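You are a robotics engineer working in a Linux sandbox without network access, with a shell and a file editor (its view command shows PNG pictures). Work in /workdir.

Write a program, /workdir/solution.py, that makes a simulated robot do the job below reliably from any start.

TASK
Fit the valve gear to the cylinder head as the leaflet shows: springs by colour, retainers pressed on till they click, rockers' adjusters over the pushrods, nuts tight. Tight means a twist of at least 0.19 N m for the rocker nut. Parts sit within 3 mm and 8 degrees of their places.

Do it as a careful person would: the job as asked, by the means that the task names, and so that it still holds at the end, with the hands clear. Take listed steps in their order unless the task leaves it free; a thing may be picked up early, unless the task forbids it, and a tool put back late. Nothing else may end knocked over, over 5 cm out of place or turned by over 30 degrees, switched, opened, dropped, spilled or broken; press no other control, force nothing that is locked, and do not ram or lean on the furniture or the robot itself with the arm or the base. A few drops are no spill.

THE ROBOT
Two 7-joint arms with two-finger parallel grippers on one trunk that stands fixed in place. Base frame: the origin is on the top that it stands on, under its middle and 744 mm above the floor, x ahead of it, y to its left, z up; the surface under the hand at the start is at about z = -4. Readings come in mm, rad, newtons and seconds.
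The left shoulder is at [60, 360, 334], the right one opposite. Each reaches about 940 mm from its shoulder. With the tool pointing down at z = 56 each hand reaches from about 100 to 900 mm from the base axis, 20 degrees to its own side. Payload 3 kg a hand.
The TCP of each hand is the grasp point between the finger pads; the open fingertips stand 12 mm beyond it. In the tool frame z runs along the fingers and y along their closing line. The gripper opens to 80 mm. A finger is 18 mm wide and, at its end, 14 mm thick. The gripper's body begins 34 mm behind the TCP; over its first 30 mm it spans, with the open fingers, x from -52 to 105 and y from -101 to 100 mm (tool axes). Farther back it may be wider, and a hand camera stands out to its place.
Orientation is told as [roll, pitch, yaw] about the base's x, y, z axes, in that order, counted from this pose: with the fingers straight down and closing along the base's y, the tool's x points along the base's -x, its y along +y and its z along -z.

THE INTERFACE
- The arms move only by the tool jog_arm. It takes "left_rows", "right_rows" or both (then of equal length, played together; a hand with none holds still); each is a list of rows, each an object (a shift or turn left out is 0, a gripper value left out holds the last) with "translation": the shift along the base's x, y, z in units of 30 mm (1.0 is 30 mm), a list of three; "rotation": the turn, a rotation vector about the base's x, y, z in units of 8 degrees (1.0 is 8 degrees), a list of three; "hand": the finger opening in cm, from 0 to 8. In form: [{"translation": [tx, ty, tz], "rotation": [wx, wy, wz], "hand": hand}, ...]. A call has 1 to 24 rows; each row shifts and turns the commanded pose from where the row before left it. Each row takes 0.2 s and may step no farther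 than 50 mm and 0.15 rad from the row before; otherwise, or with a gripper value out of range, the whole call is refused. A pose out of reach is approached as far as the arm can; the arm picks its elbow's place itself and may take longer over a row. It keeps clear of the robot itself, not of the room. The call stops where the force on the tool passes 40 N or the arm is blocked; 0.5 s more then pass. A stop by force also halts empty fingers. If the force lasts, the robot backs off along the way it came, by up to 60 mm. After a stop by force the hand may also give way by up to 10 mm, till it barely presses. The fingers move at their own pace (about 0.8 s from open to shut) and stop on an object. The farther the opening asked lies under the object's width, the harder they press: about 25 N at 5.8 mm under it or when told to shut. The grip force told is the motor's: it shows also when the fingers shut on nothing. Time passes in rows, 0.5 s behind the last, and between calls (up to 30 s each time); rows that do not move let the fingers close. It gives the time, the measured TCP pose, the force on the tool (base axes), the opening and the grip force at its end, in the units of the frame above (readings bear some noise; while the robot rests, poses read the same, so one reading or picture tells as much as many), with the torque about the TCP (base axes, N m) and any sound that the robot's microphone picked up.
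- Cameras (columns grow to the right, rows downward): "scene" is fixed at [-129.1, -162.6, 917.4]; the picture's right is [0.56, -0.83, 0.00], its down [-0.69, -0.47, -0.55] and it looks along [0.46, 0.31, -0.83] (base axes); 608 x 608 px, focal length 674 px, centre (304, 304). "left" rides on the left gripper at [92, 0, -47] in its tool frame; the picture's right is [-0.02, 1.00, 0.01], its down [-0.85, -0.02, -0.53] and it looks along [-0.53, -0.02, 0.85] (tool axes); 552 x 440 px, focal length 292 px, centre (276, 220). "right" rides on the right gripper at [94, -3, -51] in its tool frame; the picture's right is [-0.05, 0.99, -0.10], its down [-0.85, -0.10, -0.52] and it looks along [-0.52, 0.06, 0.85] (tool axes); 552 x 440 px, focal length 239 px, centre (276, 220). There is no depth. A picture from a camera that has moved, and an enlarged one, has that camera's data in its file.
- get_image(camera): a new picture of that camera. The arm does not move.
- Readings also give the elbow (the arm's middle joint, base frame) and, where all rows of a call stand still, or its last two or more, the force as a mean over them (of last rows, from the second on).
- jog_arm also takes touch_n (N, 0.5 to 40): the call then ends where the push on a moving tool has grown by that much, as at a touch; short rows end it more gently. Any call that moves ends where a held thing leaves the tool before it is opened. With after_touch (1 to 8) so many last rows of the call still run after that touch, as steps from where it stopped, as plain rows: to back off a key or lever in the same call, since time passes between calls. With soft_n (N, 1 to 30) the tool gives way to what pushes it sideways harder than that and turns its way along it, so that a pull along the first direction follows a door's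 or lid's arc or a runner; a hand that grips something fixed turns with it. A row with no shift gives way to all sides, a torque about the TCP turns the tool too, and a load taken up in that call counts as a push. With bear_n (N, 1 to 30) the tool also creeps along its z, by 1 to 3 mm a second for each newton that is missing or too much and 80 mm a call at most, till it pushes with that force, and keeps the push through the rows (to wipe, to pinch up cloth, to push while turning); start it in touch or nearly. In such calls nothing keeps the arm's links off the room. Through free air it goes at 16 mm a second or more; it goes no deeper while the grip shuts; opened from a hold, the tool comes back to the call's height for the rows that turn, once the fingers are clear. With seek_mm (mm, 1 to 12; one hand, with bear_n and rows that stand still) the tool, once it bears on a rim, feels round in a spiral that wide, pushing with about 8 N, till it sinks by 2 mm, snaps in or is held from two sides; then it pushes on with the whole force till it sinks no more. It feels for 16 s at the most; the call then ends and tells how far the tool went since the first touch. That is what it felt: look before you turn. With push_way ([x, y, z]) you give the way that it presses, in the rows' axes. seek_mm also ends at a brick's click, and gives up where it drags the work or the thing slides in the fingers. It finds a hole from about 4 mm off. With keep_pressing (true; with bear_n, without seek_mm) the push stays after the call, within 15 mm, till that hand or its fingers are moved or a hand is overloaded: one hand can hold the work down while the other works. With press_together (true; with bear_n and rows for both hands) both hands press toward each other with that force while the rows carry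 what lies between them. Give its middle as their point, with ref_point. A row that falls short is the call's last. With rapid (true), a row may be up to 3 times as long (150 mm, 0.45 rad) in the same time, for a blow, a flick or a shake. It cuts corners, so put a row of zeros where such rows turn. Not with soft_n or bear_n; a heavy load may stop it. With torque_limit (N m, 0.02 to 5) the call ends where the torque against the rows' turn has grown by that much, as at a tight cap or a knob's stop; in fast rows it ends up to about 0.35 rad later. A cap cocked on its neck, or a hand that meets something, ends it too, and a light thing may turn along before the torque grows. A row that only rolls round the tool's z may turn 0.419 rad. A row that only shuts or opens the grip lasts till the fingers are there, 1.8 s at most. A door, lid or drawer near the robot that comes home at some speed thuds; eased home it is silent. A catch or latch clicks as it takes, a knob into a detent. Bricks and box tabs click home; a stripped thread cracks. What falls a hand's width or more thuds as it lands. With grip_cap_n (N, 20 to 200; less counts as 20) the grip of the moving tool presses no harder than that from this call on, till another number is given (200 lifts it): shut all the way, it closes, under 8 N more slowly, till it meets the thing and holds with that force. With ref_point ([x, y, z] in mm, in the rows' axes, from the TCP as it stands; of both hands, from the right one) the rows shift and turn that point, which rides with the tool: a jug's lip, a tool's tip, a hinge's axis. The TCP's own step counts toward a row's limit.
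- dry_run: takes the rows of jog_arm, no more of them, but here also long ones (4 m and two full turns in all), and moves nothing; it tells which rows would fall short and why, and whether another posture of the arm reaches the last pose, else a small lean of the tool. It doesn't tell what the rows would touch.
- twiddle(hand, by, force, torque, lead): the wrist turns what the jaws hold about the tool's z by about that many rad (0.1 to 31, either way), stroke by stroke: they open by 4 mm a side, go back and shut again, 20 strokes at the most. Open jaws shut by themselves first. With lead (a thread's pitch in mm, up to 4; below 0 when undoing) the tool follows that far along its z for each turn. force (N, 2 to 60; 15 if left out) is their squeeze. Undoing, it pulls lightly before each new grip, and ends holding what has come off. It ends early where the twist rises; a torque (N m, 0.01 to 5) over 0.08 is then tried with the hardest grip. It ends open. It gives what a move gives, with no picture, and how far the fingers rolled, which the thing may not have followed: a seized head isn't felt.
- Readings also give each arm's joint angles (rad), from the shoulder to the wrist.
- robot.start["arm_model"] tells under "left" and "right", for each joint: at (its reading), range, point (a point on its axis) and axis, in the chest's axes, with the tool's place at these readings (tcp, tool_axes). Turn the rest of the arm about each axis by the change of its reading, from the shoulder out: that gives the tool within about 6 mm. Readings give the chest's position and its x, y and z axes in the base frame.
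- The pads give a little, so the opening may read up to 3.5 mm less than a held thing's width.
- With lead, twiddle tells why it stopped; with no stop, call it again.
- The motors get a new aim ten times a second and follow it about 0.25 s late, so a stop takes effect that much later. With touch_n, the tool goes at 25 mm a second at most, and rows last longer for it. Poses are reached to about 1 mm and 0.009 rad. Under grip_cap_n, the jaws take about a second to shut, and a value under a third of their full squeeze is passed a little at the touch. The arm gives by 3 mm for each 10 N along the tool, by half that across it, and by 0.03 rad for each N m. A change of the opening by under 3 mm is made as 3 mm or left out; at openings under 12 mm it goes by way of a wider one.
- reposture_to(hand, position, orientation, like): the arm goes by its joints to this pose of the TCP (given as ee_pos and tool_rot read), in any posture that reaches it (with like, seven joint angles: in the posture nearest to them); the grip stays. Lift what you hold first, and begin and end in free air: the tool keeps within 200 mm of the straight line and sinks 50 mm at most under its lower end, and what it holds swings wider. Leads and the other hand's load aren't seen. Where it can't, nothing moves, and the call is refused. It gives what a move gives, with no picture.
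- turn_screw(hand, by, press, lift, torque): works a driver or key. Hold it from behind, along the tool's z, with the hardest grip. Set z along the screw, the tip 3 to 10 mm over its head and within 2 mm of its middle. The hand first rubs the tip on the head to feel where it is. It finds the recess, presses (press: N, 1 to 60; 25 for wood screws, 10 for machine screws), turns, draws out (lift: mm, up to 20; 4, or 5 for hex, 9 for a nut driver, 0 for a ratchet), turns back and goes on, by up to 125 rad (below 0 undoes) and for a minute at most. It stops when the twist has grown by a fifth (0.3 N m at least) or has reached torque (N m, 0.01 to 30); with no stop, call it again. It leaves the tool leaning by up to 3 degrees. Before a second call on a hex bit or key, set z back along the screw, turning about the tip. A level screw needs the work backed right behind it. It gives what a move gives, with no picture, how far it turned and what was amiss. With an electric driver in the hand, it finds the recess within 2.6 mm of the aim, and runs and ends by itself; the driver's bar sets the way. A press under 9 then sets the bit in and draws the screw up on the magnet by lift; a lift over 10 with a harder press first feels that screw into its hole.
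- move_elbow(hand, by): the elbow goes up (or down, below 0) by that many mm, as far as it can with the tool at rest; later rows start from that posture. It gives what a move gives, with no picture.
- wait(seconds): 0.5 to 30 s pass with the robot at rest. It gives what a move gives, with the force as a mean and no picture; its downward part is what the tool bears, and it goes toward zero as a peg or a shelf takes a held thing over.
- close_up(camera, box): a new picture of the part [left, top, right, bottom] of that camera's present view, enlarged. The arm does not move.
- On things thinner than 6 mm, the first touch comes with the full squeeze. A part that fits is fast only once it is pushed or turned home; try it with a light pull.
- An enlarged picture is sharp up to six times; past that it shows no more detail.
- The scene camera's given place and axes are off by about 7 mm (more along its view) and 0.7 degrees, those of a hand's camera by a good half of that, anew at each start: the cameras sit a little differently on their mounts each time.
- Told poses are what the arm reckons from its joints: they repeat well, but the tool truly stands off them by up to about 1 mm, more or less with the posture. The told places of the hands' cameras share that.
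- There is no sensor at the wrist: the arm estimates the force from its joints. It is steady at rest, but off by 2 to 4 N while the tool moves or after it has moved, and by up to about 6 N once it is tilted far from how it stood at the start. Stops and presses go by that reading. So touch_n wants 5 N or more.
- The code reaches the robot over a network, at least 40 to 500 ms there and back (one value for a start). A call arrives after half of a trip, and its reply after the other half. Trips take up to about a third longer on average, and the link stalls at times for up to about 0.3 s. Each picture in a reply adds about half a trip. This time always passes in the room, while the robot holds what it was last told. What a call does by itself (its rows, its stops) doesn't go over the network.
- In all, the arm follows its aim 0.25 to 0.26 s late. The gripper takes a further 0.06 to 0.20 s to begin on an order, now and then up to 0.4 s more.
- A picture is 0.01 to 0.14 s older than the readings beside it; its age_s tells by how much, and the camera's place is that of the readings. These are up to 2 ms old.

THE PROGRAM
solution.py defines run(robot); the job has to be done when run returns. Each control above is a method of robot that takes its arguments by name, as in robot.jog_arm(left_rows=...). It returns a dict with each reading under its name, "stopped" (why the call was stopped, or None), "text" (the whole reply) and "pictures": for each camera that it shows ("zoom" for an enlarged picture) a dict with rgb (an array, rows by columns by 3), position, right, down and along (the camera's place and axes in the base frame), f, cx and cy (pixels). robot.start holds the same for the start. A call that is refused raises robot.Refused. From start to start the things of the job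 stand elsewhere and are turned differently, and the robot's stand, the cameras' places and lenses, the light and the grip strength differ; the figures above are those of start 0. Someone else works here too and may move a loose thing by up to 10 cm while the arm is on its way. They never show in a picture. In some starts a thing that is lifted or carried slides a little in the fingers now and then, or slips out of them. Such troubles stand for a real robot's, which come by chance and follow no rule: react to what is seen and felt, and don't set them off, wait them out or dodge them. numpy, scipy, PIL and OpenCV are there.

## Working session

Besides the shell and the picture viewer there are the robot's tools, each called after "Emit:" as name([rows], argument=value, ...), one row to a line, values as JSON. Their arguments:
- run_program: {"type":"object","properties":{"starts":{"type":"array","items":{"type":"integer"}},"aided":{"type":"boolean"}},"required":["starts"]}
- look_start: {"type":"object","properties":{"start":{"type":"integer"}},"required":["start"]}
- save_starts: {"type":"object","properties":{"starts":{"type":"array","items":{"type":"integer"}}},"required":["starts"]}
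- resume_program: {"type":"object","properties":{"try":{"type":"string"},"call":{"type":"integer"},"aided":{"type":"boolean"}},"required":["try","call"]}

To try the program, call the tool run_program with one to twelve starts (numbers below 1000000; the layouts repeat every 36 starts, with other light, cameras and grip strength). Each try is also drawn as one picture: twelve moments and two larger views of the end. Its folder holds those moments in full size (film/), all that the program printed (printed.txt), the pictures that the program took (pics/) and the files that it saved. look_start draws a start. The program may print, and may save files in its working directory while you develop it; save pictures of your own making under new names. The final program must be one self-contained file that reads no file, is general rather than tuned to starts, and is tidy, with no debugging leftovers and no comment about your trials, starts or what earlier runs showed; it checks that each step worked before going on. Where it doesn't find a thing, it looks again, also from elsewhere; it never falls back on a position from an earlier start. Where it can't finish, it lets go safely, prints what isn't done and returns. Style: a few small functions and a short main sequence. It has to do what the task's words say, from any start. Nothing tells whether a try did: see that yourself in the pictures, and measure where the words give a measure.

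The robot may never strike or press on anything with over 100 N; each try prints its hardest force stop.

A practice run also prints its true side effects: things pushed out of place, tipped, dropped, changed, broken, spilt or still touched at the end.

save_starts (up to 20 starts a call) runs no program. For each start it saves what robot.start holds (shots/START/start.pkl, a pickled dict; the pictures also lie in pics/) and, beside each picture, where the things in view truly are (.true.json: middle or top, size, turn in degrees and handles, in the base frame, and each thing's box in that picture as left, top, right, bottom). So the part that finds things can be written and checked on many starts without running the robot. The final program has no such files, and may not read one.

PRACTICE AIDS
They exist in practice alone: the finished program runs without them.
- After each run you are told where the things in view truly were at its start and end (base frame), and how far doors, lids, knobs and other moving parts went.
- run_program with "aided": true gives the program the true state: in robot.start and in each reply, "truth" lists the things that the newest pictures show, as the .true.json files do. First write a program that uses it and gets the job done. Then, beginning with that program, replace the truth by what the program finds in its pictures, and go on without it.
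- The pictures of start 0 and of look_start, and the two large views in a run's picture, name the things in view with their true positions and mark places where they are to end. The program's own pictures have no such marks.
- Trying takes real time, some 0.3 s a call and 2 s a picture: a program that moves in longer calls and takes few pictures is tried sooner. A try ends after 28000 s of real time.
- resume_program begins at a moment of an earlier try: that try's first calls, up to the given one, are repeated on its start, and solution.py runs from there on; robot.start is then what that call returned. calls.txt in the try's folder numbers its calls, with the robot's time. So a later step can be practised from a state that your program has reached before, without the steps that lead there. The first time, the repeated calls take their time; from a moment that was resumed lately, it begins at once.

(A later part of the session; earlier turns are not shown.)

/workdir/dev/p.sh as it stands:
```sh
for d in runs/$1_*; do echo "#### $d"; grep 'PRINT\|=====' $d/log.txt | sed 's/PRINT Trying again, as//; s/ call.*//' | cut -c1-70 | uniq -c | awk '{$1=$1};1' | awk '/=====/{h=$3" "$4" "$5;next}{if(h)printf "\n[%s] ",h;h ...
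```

Emit:
run_program(starts=[36,38,41,43], aided=true)

```text
start 36: the program ran to its end; ended at 3493 s after 1723 calls; force stops 0; side effects: none; picture: runs/041_start36/film.png
truly, at the start (base frame, mm): cylinder head middle [304.0, 198.0, 62.0], turned -93.0 degrees; red valve spring middle [343.0, 437.0, 23.0], turned 136.0 degrees; pushrod middle [428.0, 375.0, 44.0], turned -155.0 degrees; rocker arm middle [433.0, 14.0, 18.0], turned -5.0 degrees; blue valve spring middle [345.0, 577.0, 23.0], turned 102.0 degrees; pushrod middle [421.0, 421.0, 44.0], turned -40.0 degrees; rocker arm middle [288.0, -111.0, 18.0], turned 70.0 degrees; blue valve spring middle [356.0, 405.0, 23.0], turned 26.0 degrees; pushrod middle [413.0, 467.0, 44.0], turned 107.0 degrees; rocker arm middle [198.0, 44.0, 18.0], turned -38.0 degrees; red valve spring middle [367.0, 471.0, 23.0], turned -150.0 degrees; pushrod middle [406.0, 513.0, 44.0], turned 33.0 degrees; rocker arm middle [412.0, -168.0, 18.0], turned -144.0 degrees; spring retainer middle [344.0, 631.0, 0.0], turned -122.0 degrees; rocker nut middle [255.0, 49.0, 16.0], turned -142.0 degrees; spring retainer middle [288.0, 494.0, 12.0], turned -97.0 degrees
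truly, at the end (base frame, mm): cylinder head middle [306.0, 201.0, 62.0], turned -93.0 degrees; red valve spring middle [270.0, 130.0, 66.0], turned -53.0 degrees; pushrod middle [333.0, 175.0, 61.0], turned 63.0 degrees; rocker arm middle [299.0, 128.0, 98.0], turned -94.0 degrees; blue valve spring middle [275.0, 227.0, 66.0], turned -80.0 degrees; pushrod middle [338.0, 272.0, 61.0], turned 24.0 degrees; rocker arm middle [303.0, 177.0, 98.0], turned -94.0 degrees; blue valve spring middle [273.0, 179.0, 66.0], turned -171.0 degrees; pushrod middle [330.0, 127.0, 61.0], turned -107.0 degrees; rocker arm middle [305.0, 225.0, 98.0], turned -93.0 degrees; red valve spring middle [279.0, 275.0, 66.0], turned 161.0 degrees; pushrod middle [336.0, 223.0, 61.0], turned 139.0 degrees; rocker arm middle [309.0, 274.0, 98.0], turned -93.0 degrees; spring retainer middle [279.0, 275.0, 86.0], turned 11.0 degrees; rocker nut middle [303.0, 177.0, 113.0], turned -115.0 degrees; spring retainer middle [276.0, 227.0, 86.0], turned 72.0 degrees

start 38: the program ran to its end; ended at 3450 s after 1592 calls; force stops 0; side effects: none; picture: runs/041_start38/film.png
truly, at the start (base frame, mm): cylinder head middle [287.0, 134.0, 70.0], turned -91.0 degrees; red valve spring middle [310.0, 309.0, 28.0], turned 1.0 degrees; pushrod middle [404.0, 359.0, 50.0], turned 33.0 degrees; rocker arm middle [152.0, -37.0, 9.0], turned 11.0 degrees; blue valve spring middle [313.0, 508.0, 28.0], turned -68.0 degrees; pushrod middle [391.0, 408.0, 50.0], turned -177.0 degrees; rocker arm middle [352.0, -102.0, 22.0], turned -75.0 degrees; blue valve spring middle [311.0, 362.0, 28.0], turned 151.0 degrees; pushrod middle [377.0, 457.0, 50.0], turned 176.0 degrees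; rocker arm middle [382.0, -48.0, 22.0], turned -66.0 degrees; red valve spring middle [306.0, 433.0, 28.0], turned -59.0 degrees; pushrod middle [364.0, 507.0, 50.0], turned 13.0 degrees; rocker arm middle [198.0, -244.0, 22.0], turned 66.0 degrees; spring retainer middle [193.0, 529.0, 15.0], turned 88.0 degrees; rocker nut middle [290.0, -69.0, 20.0], turned -40.0 degrees; spring retainer middle [180.0, 446.0, 15.0], turned 55.0 degrees
truly, at the end (base frame, mm): cylinder head middle [289.0, 134.0, 70.0], turned -91.0 degrees; red valve spring middle [255.0, 214.0, 75.0], turned -35.0 degrees; rocker arm middle [286.0, 54.0, 110.0], turned -91.0 degrees; blue valve spring middle [254.0, 107.0, 75.0], turned -42.0 degrees; pushrod middle [320.0, 160.0, 69.0], turned 53.0 degrees; rocker arm middle [288.0, 214.0, 110.0], turned -91.0 degrees; blue valve spring middle [254.0, 160.0, 75.0], turned -44.0 degrees; pushrod middle [319.0, 106.0, 69.0], turned 22.0 degrees; rocker arm middle [286.0, 160.0, 110.0], turned -91.0 degrees; red valve spring middle [253.0, 54.0, 75.0], turned -77.0 degrees; rocker arm middle [286.0, 107.0, 110.0], turned -92.0 degrees; spring retainer middle [255.0, 161.0, 97.0], turned -174.0 degrees; rocker nut middle [288.0, 213.0, 126.0], turned -88.0 degrees; spring retainer middle [253.0, 54.0, 97.0], turned 71.0 degrees; rocker nut middle [287.0, 160.0, 126.0], turned 68.0 degrees; spring retainer middle [254.0, 107.0, 97.0], turned 41.0 degrees

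start 41: the program ran to its end; ended at 2539 s after 1075 calls; force stops 1, the hardest at 43 N; side effects: none; picture: runs/041_start41/film.png
truly, at the start (base frame, mm): cylinder head middle [341.0, 120.0, 71.0], turned -102.0 degrees; red valve spring middle [437.0, 381.0, 27.0], turned -4.0 degrees; pushrod middle [483.0, 261.0, 51.0], turned -35.0 degrees; rocker arm middle [165.0, -100.0, 11.0], turned 121.0 degrees; blue valve spring middle [434.0, 281.0, 27.0], turned -123.0 degrees; pushrod middle [493.0, 314.0, 51.0], turned -165.0 degrees; rocker arm middle [449.0, -8.0, 21.0], turned 170.0 degrees; blue valve spring middle [390.0, 367.0, 27.0], turned 65.0 degrees; pushrod middle [502.0, 367.0, 51.0], turned -135.0 degrees; rocker arm middle [226.0, -283.0, 10.0], turned 67.0 degrees; red valve spring middle [458.0, 447.0, 27.0], turned 35.0 degrees; pushrod middle [511.0, 420.0, 51.0], turned -18.0 degrees; rocker arm middle [347.0, -275.0, 21.0], turned 23.0 degrees; spring retainer middle [360.0, 485.0, 14.0], turned -86.0 degrees; rocker nut middle [218.0, -73.0, 19.0], turned -115.0 degrees; spring retainer middle [378.0, 415.0, 14.0], turned -88.0 degrees
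truly, at the end (base frame, mm): cylinder head middle [342.0, 120.0, 71.0], turned -102.0 degrees; red valve spring middle [288.0, 45.0, 77.0], turned 11.0 degrees; pushrod middle [392.0, 194.0, 70.0], turned -125.0 degrees; rocker arm middle [323.0, 38.0, 114.0], turned -102.0 degrees; blue valve spring middle [300.0, 100.0, 77.0], turned -155.0 degrees; pushrod middle [380.0, 140.0, 70.0], turned 68.0 degrees; rocker arm middle [334.0, 92.0, 114.0], turned -102.0 degrees; blue valve spring middle [313.0, 154.0, 77.0], turned 65.0 degrees; pushrod middle [356.0, 31.0, 70.0], turned 76.0 degrees; rocker arm middle [347.0, 147.0, 114.0], turned -103.0 degrees; red valve spring middle [325.0, 209.0, 77.0], turned -116.0 degrees; pushrod middle [368.0, 85.0, 70.0], turned -144.0 degrees; rocker arm middle [359.0, 202.0, 114.0], turned -103.0 degrees; spring retainer middle [313.0, 155.0, 100.0], turned -75.0 degrees; rocker nut middle [359.0, 202.0, 131.0], turned -19.0 degrees; spring retainer middle [301.0, 100.0, 100.0], turned -97.0 degrees

start 43: the program ran to its end; ended at 3358 s after 1532 calls; force stops 0; side effects: none; picture: runs/041_start43/film.png
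truly, at the start (base frame, mm): cylinder head middle [327.0, 217.0, 63.0], turned -94.0 degrees; red valve spring middle [344.0, 359.0, 25.0], turned 169.0 degrees; pushrod middle [425.0, 405.0, 45.0], turned -17.0 degrees; rocker arm middle [469.0, 157.0, 20.0], turned 0.0 degrees; blue valve spring middle [344.0, 548.0, 25.0], turned 157.0 degrees; pushrod middle [431.0, 450.0, 45.0], turned -4.0 degrees; rocker arm middle [200.0, 67.0, 8.0], turned -1.0 degrees; blue valve spring middle [324.0, 463.0, 25.0], turned -153.0 degrees; pushrod middle [438.0, 496.0, 45.0], turned 86.0 degrees; rocker arm middle [213.0, -86.0, 12.0], turned 23.0 degrees; red valve spring middle [385.0, 463.0, 25.0], turned -176.0 degrees; pushrod middle [444.0, 542.0, 45.0], turned 155.0 degrees; rocker arm middle [377.0, -101.0, 20.0], turned -88.0 degrees; rocker nut middle [312.0, 56.0, 18.0], turned 148.0 degrees; spring retainer middle [285.0, 479.0, 13.0], turned -128.0 degrees; rocker nut middle [327.0, 15.0, 18.0], turned 127.0 degrees
truly, at the end (base frame, mm): cylinder head middle [330.0, 219.0, 63.0], turned -94.0 degrees; red valve spring middle [293.0, 149.0, 68.0], turned -77.0 degrees; pushrod middle [356.0, 193.0, 62.0], turned -165.0 degrees; rocker arm middle [324.0, 147.0, 99.0], turned -95.0 degrees; blue valve spring middle [301.0, 246.0, 68.0], turned -90.0 degrees; pushrod middle [360.0, 241.0, 62.0], turned -127.0 degrees; rocker arm middle [329.0, 243.0, 99.0], turned -94.0 degrees; blue valve spring middle [297.0, 197.0, 68.0], turned 44.0 degrees; pushrod middle [363.0, 289.0, 62.0], turned -29.0 degrees; rocker arm middle [327.0, 196.0, 99.0], turned -95.0 degrees; red valve spring middle [304.0, 293.0, 68.0], turned -13.0 degrees; pushrod middle [353.0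, 145.0, 62.0], turned -13.0 degrees; rocker arm middle [333.0, 291.0, 99.0], turned -94.0 degrees; spring retainer middle [304.0, 293.0, 88.0], turned 130.0 degrees; rocker nut middle [330.0, 243.0, 114.0], turned -6.0 degrees; spring retainer middle [301.0, 245.0, 88.0], turned 4.0 degrees
```

```bash
cd /workdir; sh dev/p.sh 041 2>&1 | cut -c1-200 | tail -120; ls runs | tail; wc -l src/*.py
```

```text
#### runs/041_start36
[red spring 1] 1 stopped in row 4 (left hand): the held thing left the tool; the comma 1 the part was not where it had been seen. 
[blue spring 3] 1 the fingers met something. 
[pushrod 1 ] 1 the part was not where it had been seen. 1 the part slipped out of the fingers. 
[rocker 1 ] 1 no free way was found. 
[nut 4 ] 3 the part was not where it had been seen. 1 no free way was found. 
#### runs/041_start38
[nut 4 ] 2 the part was not where it had been seen. 
#### runs/041_start41
#### runs/041_start43
[red spring 1] 1 the part was not where it had been seen. 
[rocker 1 ] 1 stopped in row 3 (right hand): the held thing left the tool; the comm 
[rocker 4 ] 1 the fingers met something. 1 stopped in row 4 (right hand): the held thing left the tool; the comm 
038_start53
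039_start52
039_start53
039_start60
039_start66
040_start52
041_start36
041_start38
041_start41
041_start43
  130 src/a_geometry.py
   72 src/b_parts.py
  136 src/c_view.py
  203 src/d_find.py
  250 src/e_arm.py
  271 src/f_bench.py
  288 src/g_plan.py
  441 src/h_work.py
 1791 total
```

```bash
cd /workdir; sh dev/n.sh 041 2>&1 | cut -c1-180 | tail -120; cat dev/p.sh dev/n.sh; ls runs/041_start36
```

```text
### runs/041_start36

 nut 1: W101 | S(-0.4,-0.4) (-3.1,0.3) (-1.2,-1.3) (-1.0,-1.3) (0.3,-2.0) S(-0.1,-0.5) S(-0.1,-0.3) 
 nut 2: W111 
 nut 3: <-104> W010 <-113> | (-2.9,0.6) <-113> (-1.6,-0.8) <-114> (-0.9,-1.5) <-114> (-1.4,-1.0) <-114> S(0.6,-1.6) <-114> (-0.8,-1.1) <-115> (-0.5,-0.5) <-115> (-0.9,-0.7) <-115> 
 nut 4: W011 | (-0.1,-2.2) (-0.3,-0.9) (1.1,-0.7) (-0.1,-0.4) S(0.0,-0.5) S(0.2,-0.4) (0.0,-0.2) S(0.6,-0.4) 

### runs/041_start38

 nut 1: <-82> W111 <-89> 
 nut 2: W111 
 nut 3: W011 | (1.0,-1.9) (0.2,-0.5) S(0.8,-0.7) (0.3,0.1) (0.9,0.3) (2.6,-0.6) (0.3,0.5) S(0.2,0.4) (0.0,0.2) (-0.2,-0.3) (0.2,0.4) (1.3,-0.3) 
 nut 4: W111 

### runs/041_start41

 nut 1: <-14> W111 <-19> 
 nut 2: W101 | (-0.5,-1.7) (2.0,-0.5) S(-0.2,-0.2) (-0.4,-0.2) S(-0.5,0.1) S(-0.1,0.1) 
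 nut 3: W111 
 nut 4: W111 

### runs/041_start43

 nut 1: W011 | (-2.4,0.3) (-1.4,-0.6) (-1.1,-1.0) (-0.9,-0.4) S(0.1,-1.1) (-0.3,-1.3) (-0.5,-0.1) (-0.5,-0.8) (-0.6,-0.6) S(-0.6,-0.5) (0.1,-1.1) (-0.7,-0.1) 
 nut 2: <-3> W111 <-7> 
 nut 3: W001 | (-2.5,-0.5) (-2.2,-0.1) (-0.5,-1.2) (-1.0,-1.2) (-0.4,-1.0) (0.1,-1.8) (-0.2,-0.7) (-1.3,-0.1) (-0.2,-1.6) (0.0,-0.6) (0.7,-1.0) (-0.0,-0.8) 
 nut 4: W011 | (-0.1,-2.0) (0.2,-0.8) (1.8,-1.3) (-0.6,-0.3) (1.2,-0.6) (0.9,-0.2) (-0.4,-0.8) (-0.3,-0.5) (2.2,-0.4) (-0.1,-0.2) (0.0,0.0) (1.3,-1.2) 

for d in runs/$1_*; do echo "#### $d"; grep 'PRINT\|=====' $d/log.txt | sed 's/PRINT Trying again, as//; s/ call.*//' | cut -c1-70 | uniq -c | awk '{$1=$1};1' | awk '/=====/{h=$3" "$4" "$5;next}{if(h)printf "\n[%s] ",h;h="";printf "%s ",$0}END{print ""}' | grep . | cut -c1-${2:-600}; done
for d in runs/$1*; do echo "### $d"; awk '/===== nut 1/,0' $d/log.txt | grep -a '^twist\|^NUT (\|^top\|=====' | sed -E 's/^twist //; s/^NUT \([0-9.]*, ([-0-9]*).*/<\1>/; s/^top.*/|/; s/ call.*/:/; s/^  #.*0.336.*rose.*/T!/; s/^  #.*0.336.*/T/; s/^  #.*rose.*/snug/' | tr '\n' ' ' | sed 's/=====/\n/g' | cut -c1-${2:-400}; echo; done
cal.pkl
calls.txt
end.png
film
film.png
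log.txt
pics
printed.txt
replies.pkl
solution.py
state_nut1.pkl
state_nut2.pkl
state_nut3.pkl
state_nut4.pkl
state_pushrod1.pkl
state_pushrod2.pkl
state_pushrod3.pkl
state_pushrod4.pkl
state_retainer1.pkl
state_retainer2.pkl
state_retainer3.pkl
state_retainer4.pkl
state_rocker1.pkl
state_rocker2.pkl
state_rocker3.pkl
state_rocker4.pkl
state_spring1.pkl
state_spring2.pkl
state_spring3.pkl
state_spring4.pkl
```

```bash
cd /workdir; cat src/h_work.py
```

```text
# ---------------------------------------------------------------- taking parts and setting them down

def withdraw(bench, arm, rise=50):
    """Takes the hand back up to the lane."""
    lane, hover, near = route(bench, arm, arm.aim, rise)
    if distance(arm.aim, lane) > 3 or norm(turn_between(arm.aim, lane)) > 0.05:
        arm.jog(paced([arm.aim, near], 10))
        arm.go(hover, lane)


def approach(bench, arm, goal, target=None):
    """Brings the hand high above the goal, in a posture from which it can get there."""
    lane, hover, near = route(bench, arm, goal)
    arm.failures.append((goal, 8))
    bench.use(arm)
    arm.travel(lane)
    for cost, posture in ranked_postures(bench, arm, goal, bench.obstacles(target)):
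        if cost < np.inf:
            arm.adopt(posture)
            verdict = arm.rehearse([hover, near, goal])
            if "short" not in verdict:
                return arm.go(hover)
            if "another posture" not in verdict:
                break
    arm.failures.append((goal, 30))
    raise Trouble("the place was out of reach")


def sighted(bench, part, *views):
    return fit_part(part.kind, bench.shapes, part.pose, views, sway=0.12 * (part.kind == "rocker" or part.lean > 0.1))


def disown(bench, part, view):
    bench.loose.remove(part)
    bench.find_parts([view])
    if bench.is_vacant(part.pose):
        bench.mistaken.append(part)
    raise Trouble("the part was not where it had been seen")


def adapted(bench, grip):
    """The grip, shifted to where its part has been seen last."""
    def change(other):
        return distance(grip.held.pose, other.held.pose) + 30 * norm(turn_between(grip.hand, other.hand))

    best = min(grips(bench, grip.part), key=lambda other: change(other) + 0.2 * other.cost, default=None)
    if not best or change(best) > 9 or abs(best.held.lean - grip.held.lean) > 0.4:
        raise Trouble("the part lies otherwise than planned")
    return best


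def home_in(bench, arm, grip):
    """Checks from high above and from close by how the part lies. Gives the grip that suits it."""
    part, above = grip.part, bench.look(arm)
    seen = sighted(bench, part, above)
    log('recheck', part.kind, part.place, seen.place, round(seen.lean, 2), round(seen.merit, 2))  # dev
    if seen.merit < 0.3 or norm((seen.place - part.place)[:2]) > 6:
        disown(bench, part, above)
    if part.kind == "rocker" or part.lean > 0.1:
        views = [above] + part.views
        seen = settle(sighted(bench, part, *views), bench.shapes, views)
        log('settled', seen.place, round(seen.lean, 2), round(seen.merit, 2))  # dev
        part.pose, part.views = seen.follow(part).pose, seen.views
    arm.go(shifted(z=32) @ adapted(bench, grip).hand, step=20, touch_n=12)
    near = bench.look(arm)
    seen = sighted(bench, part, above, near)
    check = sighted(bench, seen, near)
    log('near', seen.place, round(seen.lean, 2), round(seen.merit, 2), round(check.merit, 2), 'q', arm.joints)  # dev
    if check.views and check.merit < 0.22:
        disown(bench, part, near)
    if seen.views:
        bench.ground(seen)
    log('grounded', seen.place)  # dev
    part.pose = seen.follow(part).pose
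    return adapted(bench, grip)


def seize(bench, arm, grip):
    """Goes down on the part, shuts the fingers and lifts it."""
    arm.feel(shifted(z=5) @ grip.hand, 3, 7)
    if not arm.lower(grip.hand[2, 3], 2):
        if distance(arm.pose, grip.hand) > 3.5:
            raise Trouble("the fingers met something")
        arm.rise(0.8)
    opening = arm.gap
    if not arm.open(0):
        arm.rise(1.5)
        arm.open(0)
    bench.loose = [part for part in bench.loose if part is not grip.part]
    log('gap', arm.gap, round(grip.span, 1), round(grip.width, 1), arm.pose[:3, 3] - grip.hand[:3, 3])  # dev
    if not max(grip.span - 12, 5) < arm.gap < grip.width + 3:
        arm.open(opening)
        raise Trouble("the grip missed")
    arm.held = grip.held.at(frame(apply(inv(arm.pose), grip.hand[:3, 3]) * (1, 0, 1)) @ grip.held.pose)
    arm.sure = abs(arm.gap + 1 - grip.span) < 3
    withdraw(bench, arm, 32)
    sight_held(bench, arm)


def search(bench, kind=None):
    """Looks for a part that has gone astray: first under the hand, then all over the bench."""
    if bench.lacks_part:
        bench.find_parts([bench.look(bench.active)])
    if bench.lacks_part:
        bench.survey()
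    if kind and not any(part.kind == kind for part in bench.loose):
        bench.mistaken = []
        bench.survey()


def pick(bench, seat, parts):
    plan = plan_pick(bench, seat, parts)
    if plan[0] == np.inf:
        bench.counted = np.inf
    arm, goal, gap, grip = chosen(plan)
    log('PICK', seat, arm.side, grip.part.place, 'lean', round(grip.part.lean, 2), 'hand z', goal[:3, 2], 'gap', round(gap), 'held', grip.held.place, round(grip.held.lean, 2))  # dev
    arm.open(gap)
    approach(bench, arm, goal, grip.part)
    grip = home_in(bench, arm, grip)
    arm.go(shifted(z=24) @ grip.hand, step=8)
    seize(bench, arm, grip)
    arm.failures.pop()


def sight_held(bench, arm):
    """Updates how the part lies in the fingers. Gives the view, with the part among its screens."""
    if not arm.held:
        raise Trouble("the part slipped out of the fingers")
    view, shape, axes = bench.look(arm), bench.shapes[arm.held.kind], abs(arm.held.pose[:3, :3].T)
    spread, fits = np.r_[axes @ (1.5, 0.2, 3), axes @ (0.005, 0.08, 0.005)], []
    for slip, tilt in itertools.product((0, 4), (0, 0.3, -0.3, 0.6, -0.6)):
        start = view.hand @ frame(-(6 + slip) * UP, (0, tilt, 0)) @ shifted(z=6) @ arm.held.pose
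        pose, support = fit(shape, start, [view], spread, [10, 7, 5, 4, 3, 2])
        fits.append((pose, support - 0.15 * abs(tilt)))
    pose, support = max(fits, key=lambda f: f[1])
    if support > 0.25:
        arm.held.pose = inv(view.hand) @ pose
    arm.sure &= support > 0.3
    log('held', (inv(view.hand) @ pose)[:3, 3], (inv(view.hand) @ pose)[:3, 2], np.array([fits[0][1], support]))  # dev
    return view.but(screens=view.screens + [(shape, pose)])


def check_spot(bench, arm, place):
    spot, view = drum(*place[:2], 14, bench.board, bench.board), sight_held(bench, arm)
    log('spot', colour_share("mat", spot, [view]), view.shows(spot).mean())  # dev
    if view.shows(spot).mean() > 0.4 and colour_share("mat", spot, [view]) < 0.3:
        bench.bare = bench.bare[norm(bench.bare - spot.mean(0), axis=1) > 25]
        raise Trouble("the spot on the mat was not free")


def set_down(bench, arm, seat):
    """Stands the held part on a free spot of the mat and looks at how it has come to rest."""
    _, goal = chosen(plan_drop(bench, resting_hands(bench, arm, seat), arm.gap))
    lane, hover, near = route(bench, arm, goal, 15)
    part = arm.held.at(goal @ arm.held.pose)
    log('SET DOWN', seat, part.place, round(part.lean, 2))  # dev
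    approach(bench, arm, goal)
    check_spot(bench, arm, part.place)
    arm.go(near, step=20, touch_n=12)
    arm.feel(shifted(z=-4) @ goal, 2, 5)
    arm.failures.pop()
    seat.rests.append(part.place)
    arm.open(arm.gap + 10)
    arm.go(arm.aim @ shifted(z=14), shifted(z=25) @ arm.aim @ shifted(z=22), step=5)
    views = [bench.look(arm)]
    arm.go(hover)
    views.append(bench.look(arm))
    upright = frame(part.place) @ squared(part, UP)
    upright = shifted(z=bench.board - apply(upright, bench.shapes[seat.kind].corners)[:, 2].min()) @ upright
    seen = settle(fit_part(seat.kind, bench.shapes, upright, views), bench.shapes, views)
    log('rests', seen.place, round(seen.lean, 2), round(seen.merit, 2))  # dev
    known = len(bench.loose)
    if seen.merit > 0.35:
        bench.ground(seen)
        bench.loose.append(seen)
    else:
        bench.find_parts(views[1:])
    for found in bench.loose[known:]:
        found.follow(part)
    arm.go(lane)


# ---------------------------------------------------------------- fitting

def aligned(bench, arm, seat):
    """The hand's pose that has the part in its seat, by one picture of both the part and the head."""
    if not bench.track_head(sight_held(bench, arm)):
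        bench.counted = np.inf
        raise Trouble("the head was not where it had been seen")
    if arm.held.lean > 0.27:
        raise Trouble("the part has tilted in the fingers")
    yaw = 0 if seat.step == "rocker" else yaw_of(inv(bench.head) @ arm.pose @ arm.held.pose)
    return bench.seated(seat).pose @ turned(z=yaw) @ inv(arm.held.pose)


def thread_on(bench, arm, seat):
    """One try at lowering the held part onto its seat. Tells whether it got there, or was lost on the way."""
    goal, entry, slack = aligned(bench, arm, seat), seat.entry * bench.scale, seat.slack * bench.scale
    arm.go(shifted(z=entry + 4) @ goal, step=4)
    arm.lower(goal[2, 3] - 1.5, slack + 1.5)
    log('short', arm.pose[:3, 3] - goal[:3, 3])  # dev
    if arm.held and arm.pose[2, 3] - goal[2, 3] > slack:
        arm.seek()
        arm.lower(goal[2, 3] - 1.5, slack + 1.5)
        log('sought', arm.pose[:3, 3] - goal[:3, 3])  # dev
    if arm.held:
        sight_held(bench, arm)
        log('miss', apply(arm.pose, arm.held.place) - bench.seated(seat).place, 'q', arm.joints)  # dev
        if not bench.is_home(seat, arm.pose @ arm.held.pose):
            arm.go(shifted(z=entry + 9) @ goal, step=6)
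            return False
    return True


def insert(bench, arm, seat):
    """Puts the held part on its seat and lets it go."""
    arm.sure = arm.clicked = False
    _, goal = chosen(plan_drop(bench, fitting_hands(bench, arm, seat, arm.held), arm.gap))
    log('INSERT', seat, arm.side, goal[:3, 3])  # dev
    approach(bench, arm, goal)
    goal, seat.yaw = aligned(bench, arm, seat), yaw_of(goal)
    arm.go(shifted(z=seat.entry * bench.scale + 9) @ goal, step=20, touch_n=12)
    if not any(thread_on(bench, arm, seat) for _ in range(3)):
        raise Trouble("the part would not go on")
    arm.failures.pop()
    if seat.step == "nut" and arm.held:
        run_down(bench, arm, seat)
    elif arm.held:
        arm.open(arm.gap + 8)
    arm.rise(22)


def over_seat(bench, seat, height):
    """The upright hand with its fingertips this high above the seated part's middle."""
    return frame(bench.seated(seat).place + (height + 12) * UP, seat.yaw * UP)


def is_seen_home(bench, arm, seat):
    above = over_seat(bench, seat, (82 - seat.place[2]) * bench.scale + 14)
    arm.rise(above[2, 3] - arm.aim[2, 3])
    arm.travel(above)
    view = bench.look(arm)
    bench.track_head(view)
    seated, shape = bench.seated(seat), bench.shapes["rod top" if seat.step == "pushrod" else seat.kind]
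    pose, support = max((fit(shape, shifted(z=z) @ seated.pose, [view], [1, 1, 1, 0.03, 0.03, 0.02], [6, 4, 3, 2, 2])
                         for z in np.arange(0, seat.slack, 3)), key=lambda f: f[1])
    log('confirm', seat, pose[:3, 3] - seated.place, pose[:3, 2], round(support, 2))  # dev
    return support > 0.5 and bench.is_home(seat, pose)


def touch_top(bench, arm, seat, start=9):
    """Sets the fingertips on the part, either side of its hole. Gives its height above its seat."""
    top, gap = bench.shapes[seat.kind].solids[0][:, 2].max(), {"pushrod": 0, "nut": 17.5 * bench.scale}.get(seat.step, 13)
    above = over_seat(bench, seat, top + start)
    arm.rise(above[2, 3] - arm.aim[2, 3])
    if abs(arm.gap - gap) > 2:
        arm.open(gap)
    arm.travel(above)
    arm.lower(above[2, 3] - start - 6, 10)
    log('top', arm.pose[:3, 3] - over_seat(bench, seat, top)[:3, 3])  # dev
    return arm.pose[2, 3] - above[2, 3] + start


def take_back(bench, arm, seat, part):
    height = part.place[2] - bench.seated(seat).place[2]
    grip = Grip(bench, part, over_seat(bench, seat, HOLD[seat.kind] * bench.scale + height), 0)
    arm.rise(8)
    arm.open(grip.width + 10)
    seize(bench, arm, grip)


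def check_by_touch(bench, arm, seat):
    """Feels whether the part is down on its seat. One that has stuck higher up is taken off again."""
    height = touch_top(bench, arm, seat, seat.entry * bench.scale + 9)
    if height < -4:
        seat.yaw = None
        raise Trouble("the part was not on its seat")
    if height > seat.slack * bench.scale + 1:
        take_back(bench, arm, seat, Part(seat.kind, shifted(z=height - 2.5) @ bench.seated(seat).pose))
        raise Trouble("the part had stuck above its seat")


def click_home(bench, arm, seat):
    """Presses the retainer down with the fingertips. Tells whether it has clicked."""
    for force in (27, 32):
        if not arm.clicked:
            arm.feel(shifted(z=-18) @ arm.aim, 1, force)
            log('pressed', arm.pose[2, 3] - over_seat(bench, seat, 4.5 * bench.scale)[2, 3], arm.clicked)  # dev
    return arm.clicked


def straddle(bench, arm, seat):
    start = over_seat(bench, seat, 1.5)
    arm.roll(arm.wrist(start) - arm.wrist(arm.aim))
    arm.go(start, step=5, touch_n=12)


def run_down(bench, arm, seat):
    """Spins the nut down its thread, stroke by stroke, till it stops."""
    stroke = max(free_stroke(bench, arm, over_seat(bench, seat, 1.5)), 0.6)
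    if not arm.held or arm.held.lean > 0.06 or abs(arm.held.place[0]) > 2:
        arm.open(25 * bench.scale + 12)
    for _ in range(int(48 / stroke)):
        if not arm.held:
            straddle(bench, arm, seat)
        arm.held = None
        if arm.twiddle(stroke, 1.2 * bench.scale):
            return


def grind_tight(bench, arm, seat):
    """Twists the nut by its top. A hand that drifts bears on one spot only, so it is tilted off that spot."""
    if abs(touch_top(bench, arm, seat)) > 3:
        return False
    top, tilt, stops = frame((*bench.seated(seat).place[:2], arm.pose[2, 3]), seat.yaw * UP), np.zeros(2), 0
    for n, torque in enumerate(TIGHT * np.linspace(1.3, 1, 12)):
        met, drift = arm.grind(top @ turned(z=-0.13 * (n % 3)) @ turned(*tilt), 25 / bench.scale, torque)
        log('twist', f'{"S" * met}({drift[0]:.1f},{drift[1]:.1f})')  # dev
        nut_yaw(bench, arm, seat)  # dev
        tilt, stops = np.clip(tilt - 0.004 * drift, -0.05, 0.05), stops + met
        if stops == 3:
            break
    return stops > 0


def tighten(bench, arm, seat):
    """Tells whether the nut has come tight. Where the pads slip on its side, the fingertips finish it from above."""
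    run_down(bench, arm, seat)
    straddle(bench, arm, seat)
    nut_yaw(bench, arm, seat)  # dev
    met = [arm.wrench(share * TIGHT) for share in (1.25, 1.25, 1)]
    log('twist', 'W' + ''.join(str(int(m)) for m in met))  # dev
    nut_yaw(bench, arm, seat)  # dev
    return all(met) or grind_tight(bench, arm, seat) or any(met)


def secure(bench, arm, seat):
    """Checks that the part is on its seat, and fastens it. A retainer that does not click is upside down."""
    if not is_seen_home(bench, arm, seat) or seat.step == "retainer":
        check_by_touch(bench, arm, seat)
    fasten = {"retainer": click_home, "nut": tighten}.get(seat.step)
    if fasten and not fasten(bench, arm, seat):
        seat.setbacks += 1
        if seat.setbacks < 3:
            if seat.step == "retainer":
                take_back(bench, arm, seat, Part(seat.kind, bench.seated(seat).pose @ turned(x=np.pi), sided=True))
            raise Trouble(f"{seat} did not come fast")
        print(f"Not done: {seat} is on its seat, but may not be fast.")
    bench.record(bench.fitted + [seat])


# ---------------------------------------------------------------- the job

def advance(bench, seat):
    """Takes the next step toward filling the seat. Tells whether it is filled."""
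    arm = bench.active
    if not arm.held and seat.yaw is not None:
        secure(bench, arm, seat)
        return True
    seat.yaw = None
    withdraw(bench, arm)
    if not arm.held:
        search(bench, seat.kind)
        rate_seat(bench, seat)
        pick(bench, seat, bench.loose)
    elif arm.held.kind != seat.kind:
        set_down(bench, arm, Seat(arm.held.kind, 0))
    elif arm.sure and fitting_cost(arm, seat, arm.held) < handover_cost(seat) + 3:
        insert(bench, arm, seat)
    else:
        set_down(bench, arm, seat)
    return False


def make_way(bench, seats):
    """Moves a part that the gear on these seats would hem in. Tells whether none is left."""
    withdraw(bench, bench.active)
    if bench.active.held:
        set_down(bench, bench.active, Seat(bench.active.held.kind, 0))
    search(bench)
    for seat, part in hemmed_in(bench, seats):
        pick(bench, seat, [part])
        return False
    return True


def persist(action, tries, bench, subject):
    """Repeats an action till it is done. Tells whether it got so far."""
    for arm in bench.arms:
        arm.failures = arm.failures[-8:]
    for _ in range(tries):
        try:
            if action(bench, subject):
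                return True
        except (Trouble, bench.active.robot.Refused) as trouble:
            print(f"Trying again, as {trouble}.")
    return False


def fill(bench, seat):
    if not persist(advance, 32, bench, seat):
        raise Trouble(f"{seat} could not be fitted")


def prepare(bench):
    for arm in bench.arms:
        raised = shifted(z=max(330 - arm.aim[2, 3], 0)) @ arm.aim
        arm.go(raised, shifted(x=min(450 - raised[0, 3], 0)) @ raised)
    for _ in range(3):
        try:
            return bench.measure()
        except Trouble as trouble:
            print(f"Looking again, as {trouble}.")
    raise Trouble("the bench could not be made out")


def stand_clear(bench):
    arm = bench.active
    if bench.shapes:
        withdraw(bench, arm)
    if arm.held:
        set_down(bench, arm, Seat(arm.held.kind, 0))
    arm.park()


def run(robot):
    bench = Bench(robot)
    try:
        prepare(bench)
        for step in STEPS:
            seats = [Seat(colour if step == "spring" else step, n) for n, colour in enumerate(bench.colours)]
            persist(make_way, 8, bench, seats)
            for seat in seats:
                fill(bench, seat)
    except (Trouble, robot.Refused) as trouble:
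        left = list(itertools.product(STEPS, range(1, 5)))[len(bench.fitted):]
        print(f"Stopped, as {trouble}. Not done:", ", ".join(f"{step} {n}" for step, n in left))
    try:
        stand_clear(bench)
    except (Trouble, robot.Refused) as trouble:
        print(f"The hand could not be parked: {trouble}")
```

View /workdir/runs/041_start36/end.png

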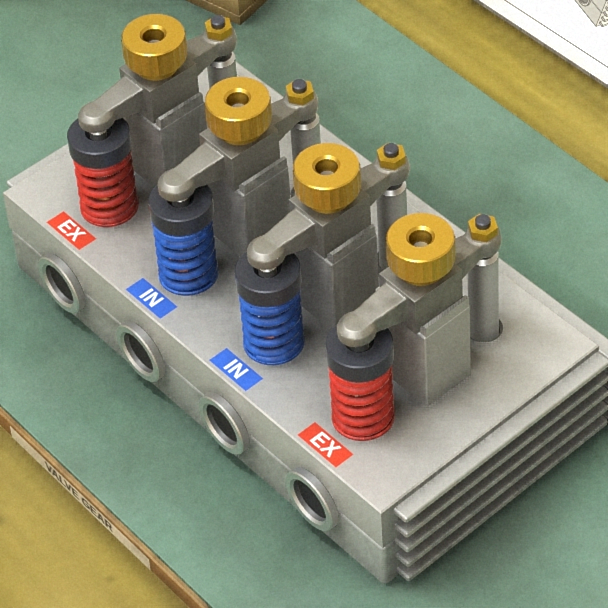

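```bash
cd /workdir; cat src/e_arm.py; cat dev/mk.py
```

```text
# ---------------------------------------------------------------- the arms

class Trouble(Exception):
    """A step did not work."""


class Chain:
    """An arm's joints. The methods take many postures at once."""

    def __init__(self, start, side):
        model, chest = start["arm_model"][side], np.array(start["chest axes"])
        self.points, self.axes = model["point"] @ chest + start["chest position"], model["axis"] @ chest
        self.at, self.tool = model["at"], hand_pose(start, side)
        self.low, self.high = np.transpose(model["range"])

    def forward(self, postures):
        """The hand's poses, and a point on each joint's axis and its direction."""
        links = np.tile(np.eye(4), (len(postures), 7, 1, 1))
        turns = (postures - self.at)[..., None] * self.axes
        links[..., :3, :3] = Rotation.from_rotvec(turns.reshape(-1, 3)).as_matrix().reshape(-1, 7, 3, 3)
        links[..., :3, 3] = self.points - (links[..., :3, :3] @ self.points[..., None])[..., 0]
        for n in range(1, 7):
            links[:, n] = links[:, n - 1] @ links[:, n]
        points, axes = ((links[..., :3, :3] @ v[..., None])[..., 0] for v in (self.points, self.axes))
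        return links[:, 6] @ self.tool, points + links[..., :3, 3], axes

    def reach(self, postures, goal, steps=3, free=1):
        """The postures after the least motion that takes the hand to the goal, and by how many mm they miss it."""
        for _ in range(steps):
            hands, points, axes = self.forward(postures)
            turn = Rotation.from_matrix(goal[:3, :3] @ hands[:, :3, :3].swapaxes(1, 2)).as_rotvec()
            error = np.c_[goal[:3, 3] - hands[:, :3, 3], 300 * turn]
            slopes = np.concatenate([np.cross(axes, hands[:, None, :3, 3] - points), 300 * axes], 2) * free
            change = (slopes @ np.linalg.solve(slopes.swapaxes(1, 2) @ slopes + 30 * np.eye(6), error[..., None]))[..., 0]
            postures = postures + change / np.maximum(2 * abs(change).max(1, keepdims=True), 1)
        return postures, norm(error, axis=1)

    def balls(self, postures):
        """The middles of balls, 55 mm in radius, in the shoulder (3), elbow (2), forearm (2) and wrist (5)."""
        hands, points, axes = self.forward(postures)
        shoulder, elbow, wrist = points[:, 1], points[:, 3], points[:, 5]
        return np.stack([shoulder + aside * axes[:, 1] for aside in (-65, 0, 65)]
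                        + [elbow + aside * axes[:, 3] for aside in (-60, 60)]
                        + [wrist + share * (elbow - wrist) - aside * axes[:, 5]
                           for share, aside in ((0.6, 0), (0.3, 55), (0, 78), (0, 0))]
                        + [(hands @ (0, 0, z, 1))[:, :3] for z in (150, 200, 250)], 1)


class Arm:
    KEEP_OUT = 320

    def __init__(self, robot, side):
        self.robot, self.side, self.reply = robot, side, robot.start
        self.sign = 1 if side == "left" else -1
        self.shoulder = np.array([60.0, 360.0 * self.sign])
        self.aim, self.chain = self.pose, Chain(robot.start, side)
        self.parked = frame((290, 710 * self.sign, 300), 0.2 * self.sign * UP)
        self.at_rest = self.postures(self.parked, [-1.15])
        self.mount, self.gain, self.held = np.eye(4), np.float32(1), None
        self.sure, self.clicked, self.failures = False, False, []

    @property
    def pose(self):
        return hand_pose(self.reply, self.side)

    @property
    def gap(self):
        return self.reply[self.side + "_finger_gap"]

    @property
    def joints(self):
        return np.array(self.reply[self.side + "_joint angles"])

    @property
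    def push(self):
        return self.reply[self.side + "_wrist_force"][2]

    def radius(self, pose):
        return norm(pose[:2, 3] - self.shoulder)

    def easy_yaw(self, place):
        """The yaw that leaves the wrist in the middle of its range."""
        x, y = place[:2] - self.shoulder
        return np.arctan2(y, x) - self.sign * np.pi / 4

    def wrist(self, pose):
        return (yaw_of(pose) - self.easy_yaw(pose[:3, 3]) + np.pi) % (2 * np.pi) - np.pi

    def strain(self, pose):
        """A cost that grows toward the ends of the reach and near poses that have failed."""
        radius = self.radius(pose @ shifted(z=180))
        spare = np.array([radius - 205 - 0.45 * min(pose[2, 3], 150), 790 - radius, 360 + self.sign * pose[1, 3],
                          60 * (2.75 - abs(self.wrist(pose)))])
        failed = sum(weight / (1 + norm(turn_between(pose, other)) / 0.1 + distance(pose, other) / 4)
                     for other, weight in self.failures if distance(pose, other) < 25)
        return (30 / spare).sum() + failed if spare.min() > 0 else np.inf

    def pushed_out(self, pose, radius=KEEP_OUT):
        return frame([*(pose[:2, 3] - self.shoulder) * max(radius / self.radius(pose) - 1, 0), 0]) @ pose

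    def drawn_in(self, pose):
        """The pose, brought near enough to the shoulder for the elbow to swing freely."""
        home = np.array([340, self.shoulder[1], pose[2, 3]]) - pose[:3, 3]
        return next(near for near in (frame(share * home) @ pose for share in np.linspace(0, 1, 41)) if self.radius(near) < 430)

    def way(self, start, goal):
        """Poses from start to goal that go round the arm's own foot and keep the wrist in range."""
        ends = np.array([[*p[:3, 3], self.wrist(p), *turn_between(turned(z=yaw_of(p)), p)] for p in (start, goal)])
        radius = min(self.KEEP_OUT, self.radius(start), self.radius(goal))
        poses = []
        for state in np.linspace(*ends, 7)[1:]:
            place = self.pushed_out(frame(state[:3]), radius)[:3, 3]
            poses.append(frame(place, state[4:]) @ turned(z=state[3] + self.easy_yaw(place)))
        return poses

    def postures(self, pose, swings):
        """The arm's postures for an upright hand, with the upper arm rolled by each of the swings."""
        azimuth = self.sign * self.easy_yaw(pose[:3, 3]) + np.pi / 4
        seeds = [(-azimuth - swing, -0.3, swing, 2.5, swing / 2, 0.9, self.sign * self.wrist(pose) - np.pi / 4) for swing in swings]
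        return self.chain.reach(np.array(seeds), pose, 10, np.arange(7)[:, None] != 2)[0]

    def rows(self, poses):
        return {self.side + "_rows": [
            {"translation": ((b[:3, 3] - a[:3, 3]) / 30).tolist(), "rotation": (np.degrees(turn_between(a, b)) / 8).tolist()}
            for a, b in zip([self.aim] + poses, poses)]}

    def rehearse(self, poses):
        return self.robot.dry_run(**self.rows(poses))["text"]

    def jog(self, poses, **how):
        self.note(self.robot.jog_arm(**self.rows(poses), **how), poses[-1])

    def note(self, reply, aim):
        """Keeps the reckoned aim of the motors near to what the arm reads."""
        self.reply = reply
        arrived = not reply["stopped"] and distance(aim, self.pose) < 3
        self.aim = blend(aim, self.pose, 0.4) if arrived else self.pose
        self.clicked |= any(sound in reply.get("heard", "") for sound in ("snap", "click"))
        if self.gap < 4:
            self.held = None

    def follow(self, poses, step=36.0, **how):
        """Moves through the poses. Tells whether it got to the end or was stopped."""
        poses = paced([self.aim] + poses, step)
        for first in range(0, len(poses), 24):
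            chunk = poses[first:first + 24]
            self.jog(chunk, **how)
            if self.reply["stopped"]:
                return False
            if distance(chunk[-1], self.pose) > (5 if "short" in self.reply["text"] else 13):
                raise Trouble(f"the {self.side} arm fell short")
        return True

    def go(self, *poses, step=36.0, **how):
        if not self.follow(list(poses), step, **how):
            raise Trouble(self.reply["stopped"])

    def travel(self, goal, *beyond):
        self.go(*self.way(self.aim, goal), *beyond)

    def feel(self, goal, step=5.0, force=9):
        """A slow straight move that ends at a touch. Tells whether it got to the goal."""
        return self.follow([goal], step, touch_n=force)

    def lower(self, height, slack):
        """Creeps down to a height; a touch that comes early is tried once more. Tells whether it got there."""
        for _ in range(2):
            if self.feel(shifted(z=height - self.aim[2, 3]) @ self.aim, 1.4, 6):
                return True
            if self.aim[2, 3] < height + slack:
                break
        return False

    def rise(self, by):
        if by > 0:
            self.go(shifted(z=by) @ self.aim, step=10)

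    def seek(self):
        """Feels round for the way in, then eases off."""
        self.jog([self.aim] * 4, bear_n=9, seek_mm=3)
        self.jog([shifted(z=2) @ self.aim])
        self.aim = self.pose

    def twist(self, way_in, torque):
        """Goes the way in, then turns clockwise slowly. Tells whether it met the torque."""
        self.jog(way_in + [way_in[-1] @ turned(z=-0.04 * n) for n in range(1, 11)], torque_limit=float(torque))
        return "torque" in (self.reply["stopped"] or "")

    def wrench(self, torque):
        """Twists what stands between the fingers, with the hardest grip."""
        start, gap = self.aim, self.gap
        self.open(0)
        met = self.twist([self.aim], torque)
        self.open(gap)
        self.go(start)
        return met

    def grind(self, top, force, torque):
        """Twists with the fingertips pressed on a face. Also gives how far the hand has drifted along its x and y."""
        self.go(shifted(z=2.5) @ top)
        idle = self.push
        self.jog(paced([self.aim, shifted(z=-7) @ top], 0.9))
        start, pressed = self.pose, shifted(z=-np.clip((force + idle - self.push) / 2.6, 1, 4.5)) @ self.aim
        met = not self.reply["stopped"] and self.twist(paced([self.aim, pressed], 1.2), torque)
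        drift = (inv(start) @ self.pose)[:2, 3]
        self.jog(paced([self.aim, shifted(z=5 if self.reply["stopped"] else 14) @ self.aim], 4))
        self.aim = self.pose
        return met, drift

    def roll(self, angle):
        self.jog([self.aim @ turned(z=a) for a in np.linspace(0, angle, int(abs(angle) / 0.38) + 2)[1:]])

    def twiddle(self, by, lead):
        """Spins a nut between the fingers. Tells whether it has run home."""
        reply = self.robot.twiddle(hand=self.side, by=float(by), lead=float(lead), torque=0.1)
        self.note(reply, hand_pose(reply, self.side))
        return "twist" in (reply["stopped"] or "")

    def open(self, gap):
        """Moves the fingers. Tells whether that went without a stop."""
        self.held = None
        self.note(self.robot.jog_arm(**{self.side + "_rows": [{"hand": float(np.clip(gap, 0, 80)) / 10}]}), self.aim)
        return not self.reply["stopped"]

    def adopt(self, posture, slack=0.25):
        """Swings the elbow into a posture, bit by bit, so that the hand stays where it is."""
        start, aim, step = self.joints, self.aim, 0.4 if self.aim[2, 3] < 280 else 0.8
        if abs(posture - start).max() > slack:
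            with contextlib.suppress(self.robot.Refused):
                for like in np.linspace(start, posture, int(abs(posture - start).max() / step) + 2)[1:]:
                    self.note(self.robot.reposture_to(
                        hand=self.side, position=aim[:3, 3].tolist(), like=like.tolist(),
                        orientation=Rotation.from_matrix(aim[:3, :3]).as_euler("xyz").tolist()), aim)

    def relax(self, slack=0.9):
        if self.radius(self.aim) > 440:
            self.go(self.drawn_in(self.aim))
        self.adopt(self.postures(self.aim, [0])[0], slack)

    def park(self):
        """Gets out of the other arm's way, with the bulge of the shoulder turned aside."""
        if distance(self.parked, self.pose) > 20:
            self.relax()
            self.travel(self.parked)
        self.adopt(self.at_rest[0], 0.5)

    def picture(self):
        return View(self.robot.get_image(camera=self.side)["pictures"][self.side], self.pose, self.gap)


# mk.py [RUN STATE [only-expression]] -> dev solution.py
import sys,glob,zlib,base64,pickle
s=''.join(open(f).read() for f in sorted(glob.glob('/workdir/src/*.py')))+open('/workdir/dev/wrap.py').read()
a=sys.argv[1:]
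if a and a[0]!='-':
    b=open(f'/workdir/runs/{a[0]}/state_{a[1]}.pkl','rb').read(); print('call',pickle.loads(b)['call'])
    s+=f'_STATE = {base64.b64encode(zlib.compress(b))!r}\n'
if len(a)>2: s+=f'_ONLY = lambda b, seat: {a[2]}\n'
open('/workdir/solution.py','w').write(s)
import re,ast,builtins
src=''.join(open(f).read() for f in sorted(glob.glob('/workdir/src/*.py')))
have=set(re.findall(r'def (\w+)',src))|{n.attr for n in ast.walk(ast.parse(src)) if isinstance(n,ast.Attribute) and isinstance(n.ctx,ast.Store)}|{'KEEP_OUT','PARKED'}
for o,at in set(re.findall(r'\b(bench|arm|seat|part|grip|view|self|held|active|seen)\.(\w+)',src)):
    if at not in have: print('LINT attr',o,at)
T=ast.parse(src); names=set(dir(builtins))|{'log','trouble'}
for n in ast.walk(T):
    if isinstance(n,ast.Name) and isinstance(n.ctx,ast.Store): names.add(n.id)
    if isinstance(n,(ast.FunctionDef,ast.ClassDef)): names.add(n.name)
    if isinstance(n,ast.arg): names.add(n.arg)
    if isinstance(n,ast.alias): names.add(n.asname or n.name)
for n in {n.id for n in ast.walk(T) if isinstance(n,ast.Name)}-names: print('LINT name',n)
import symtable
top=symtable.symtable(src,'s','exec'); G={x.get_name() for x in top.get_symbols() if x.is_assigned() or x.is_imported()}|set(dir(builtins))|{'log','trouble'}
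def walk(t):
    for x in t.get_symbols():
        if x.is_global() and x.get_name() not in G: print('LINT global',t.get_name(),x.get_name())
    for c in t.get_children(): walk(c)
walk(top)
```

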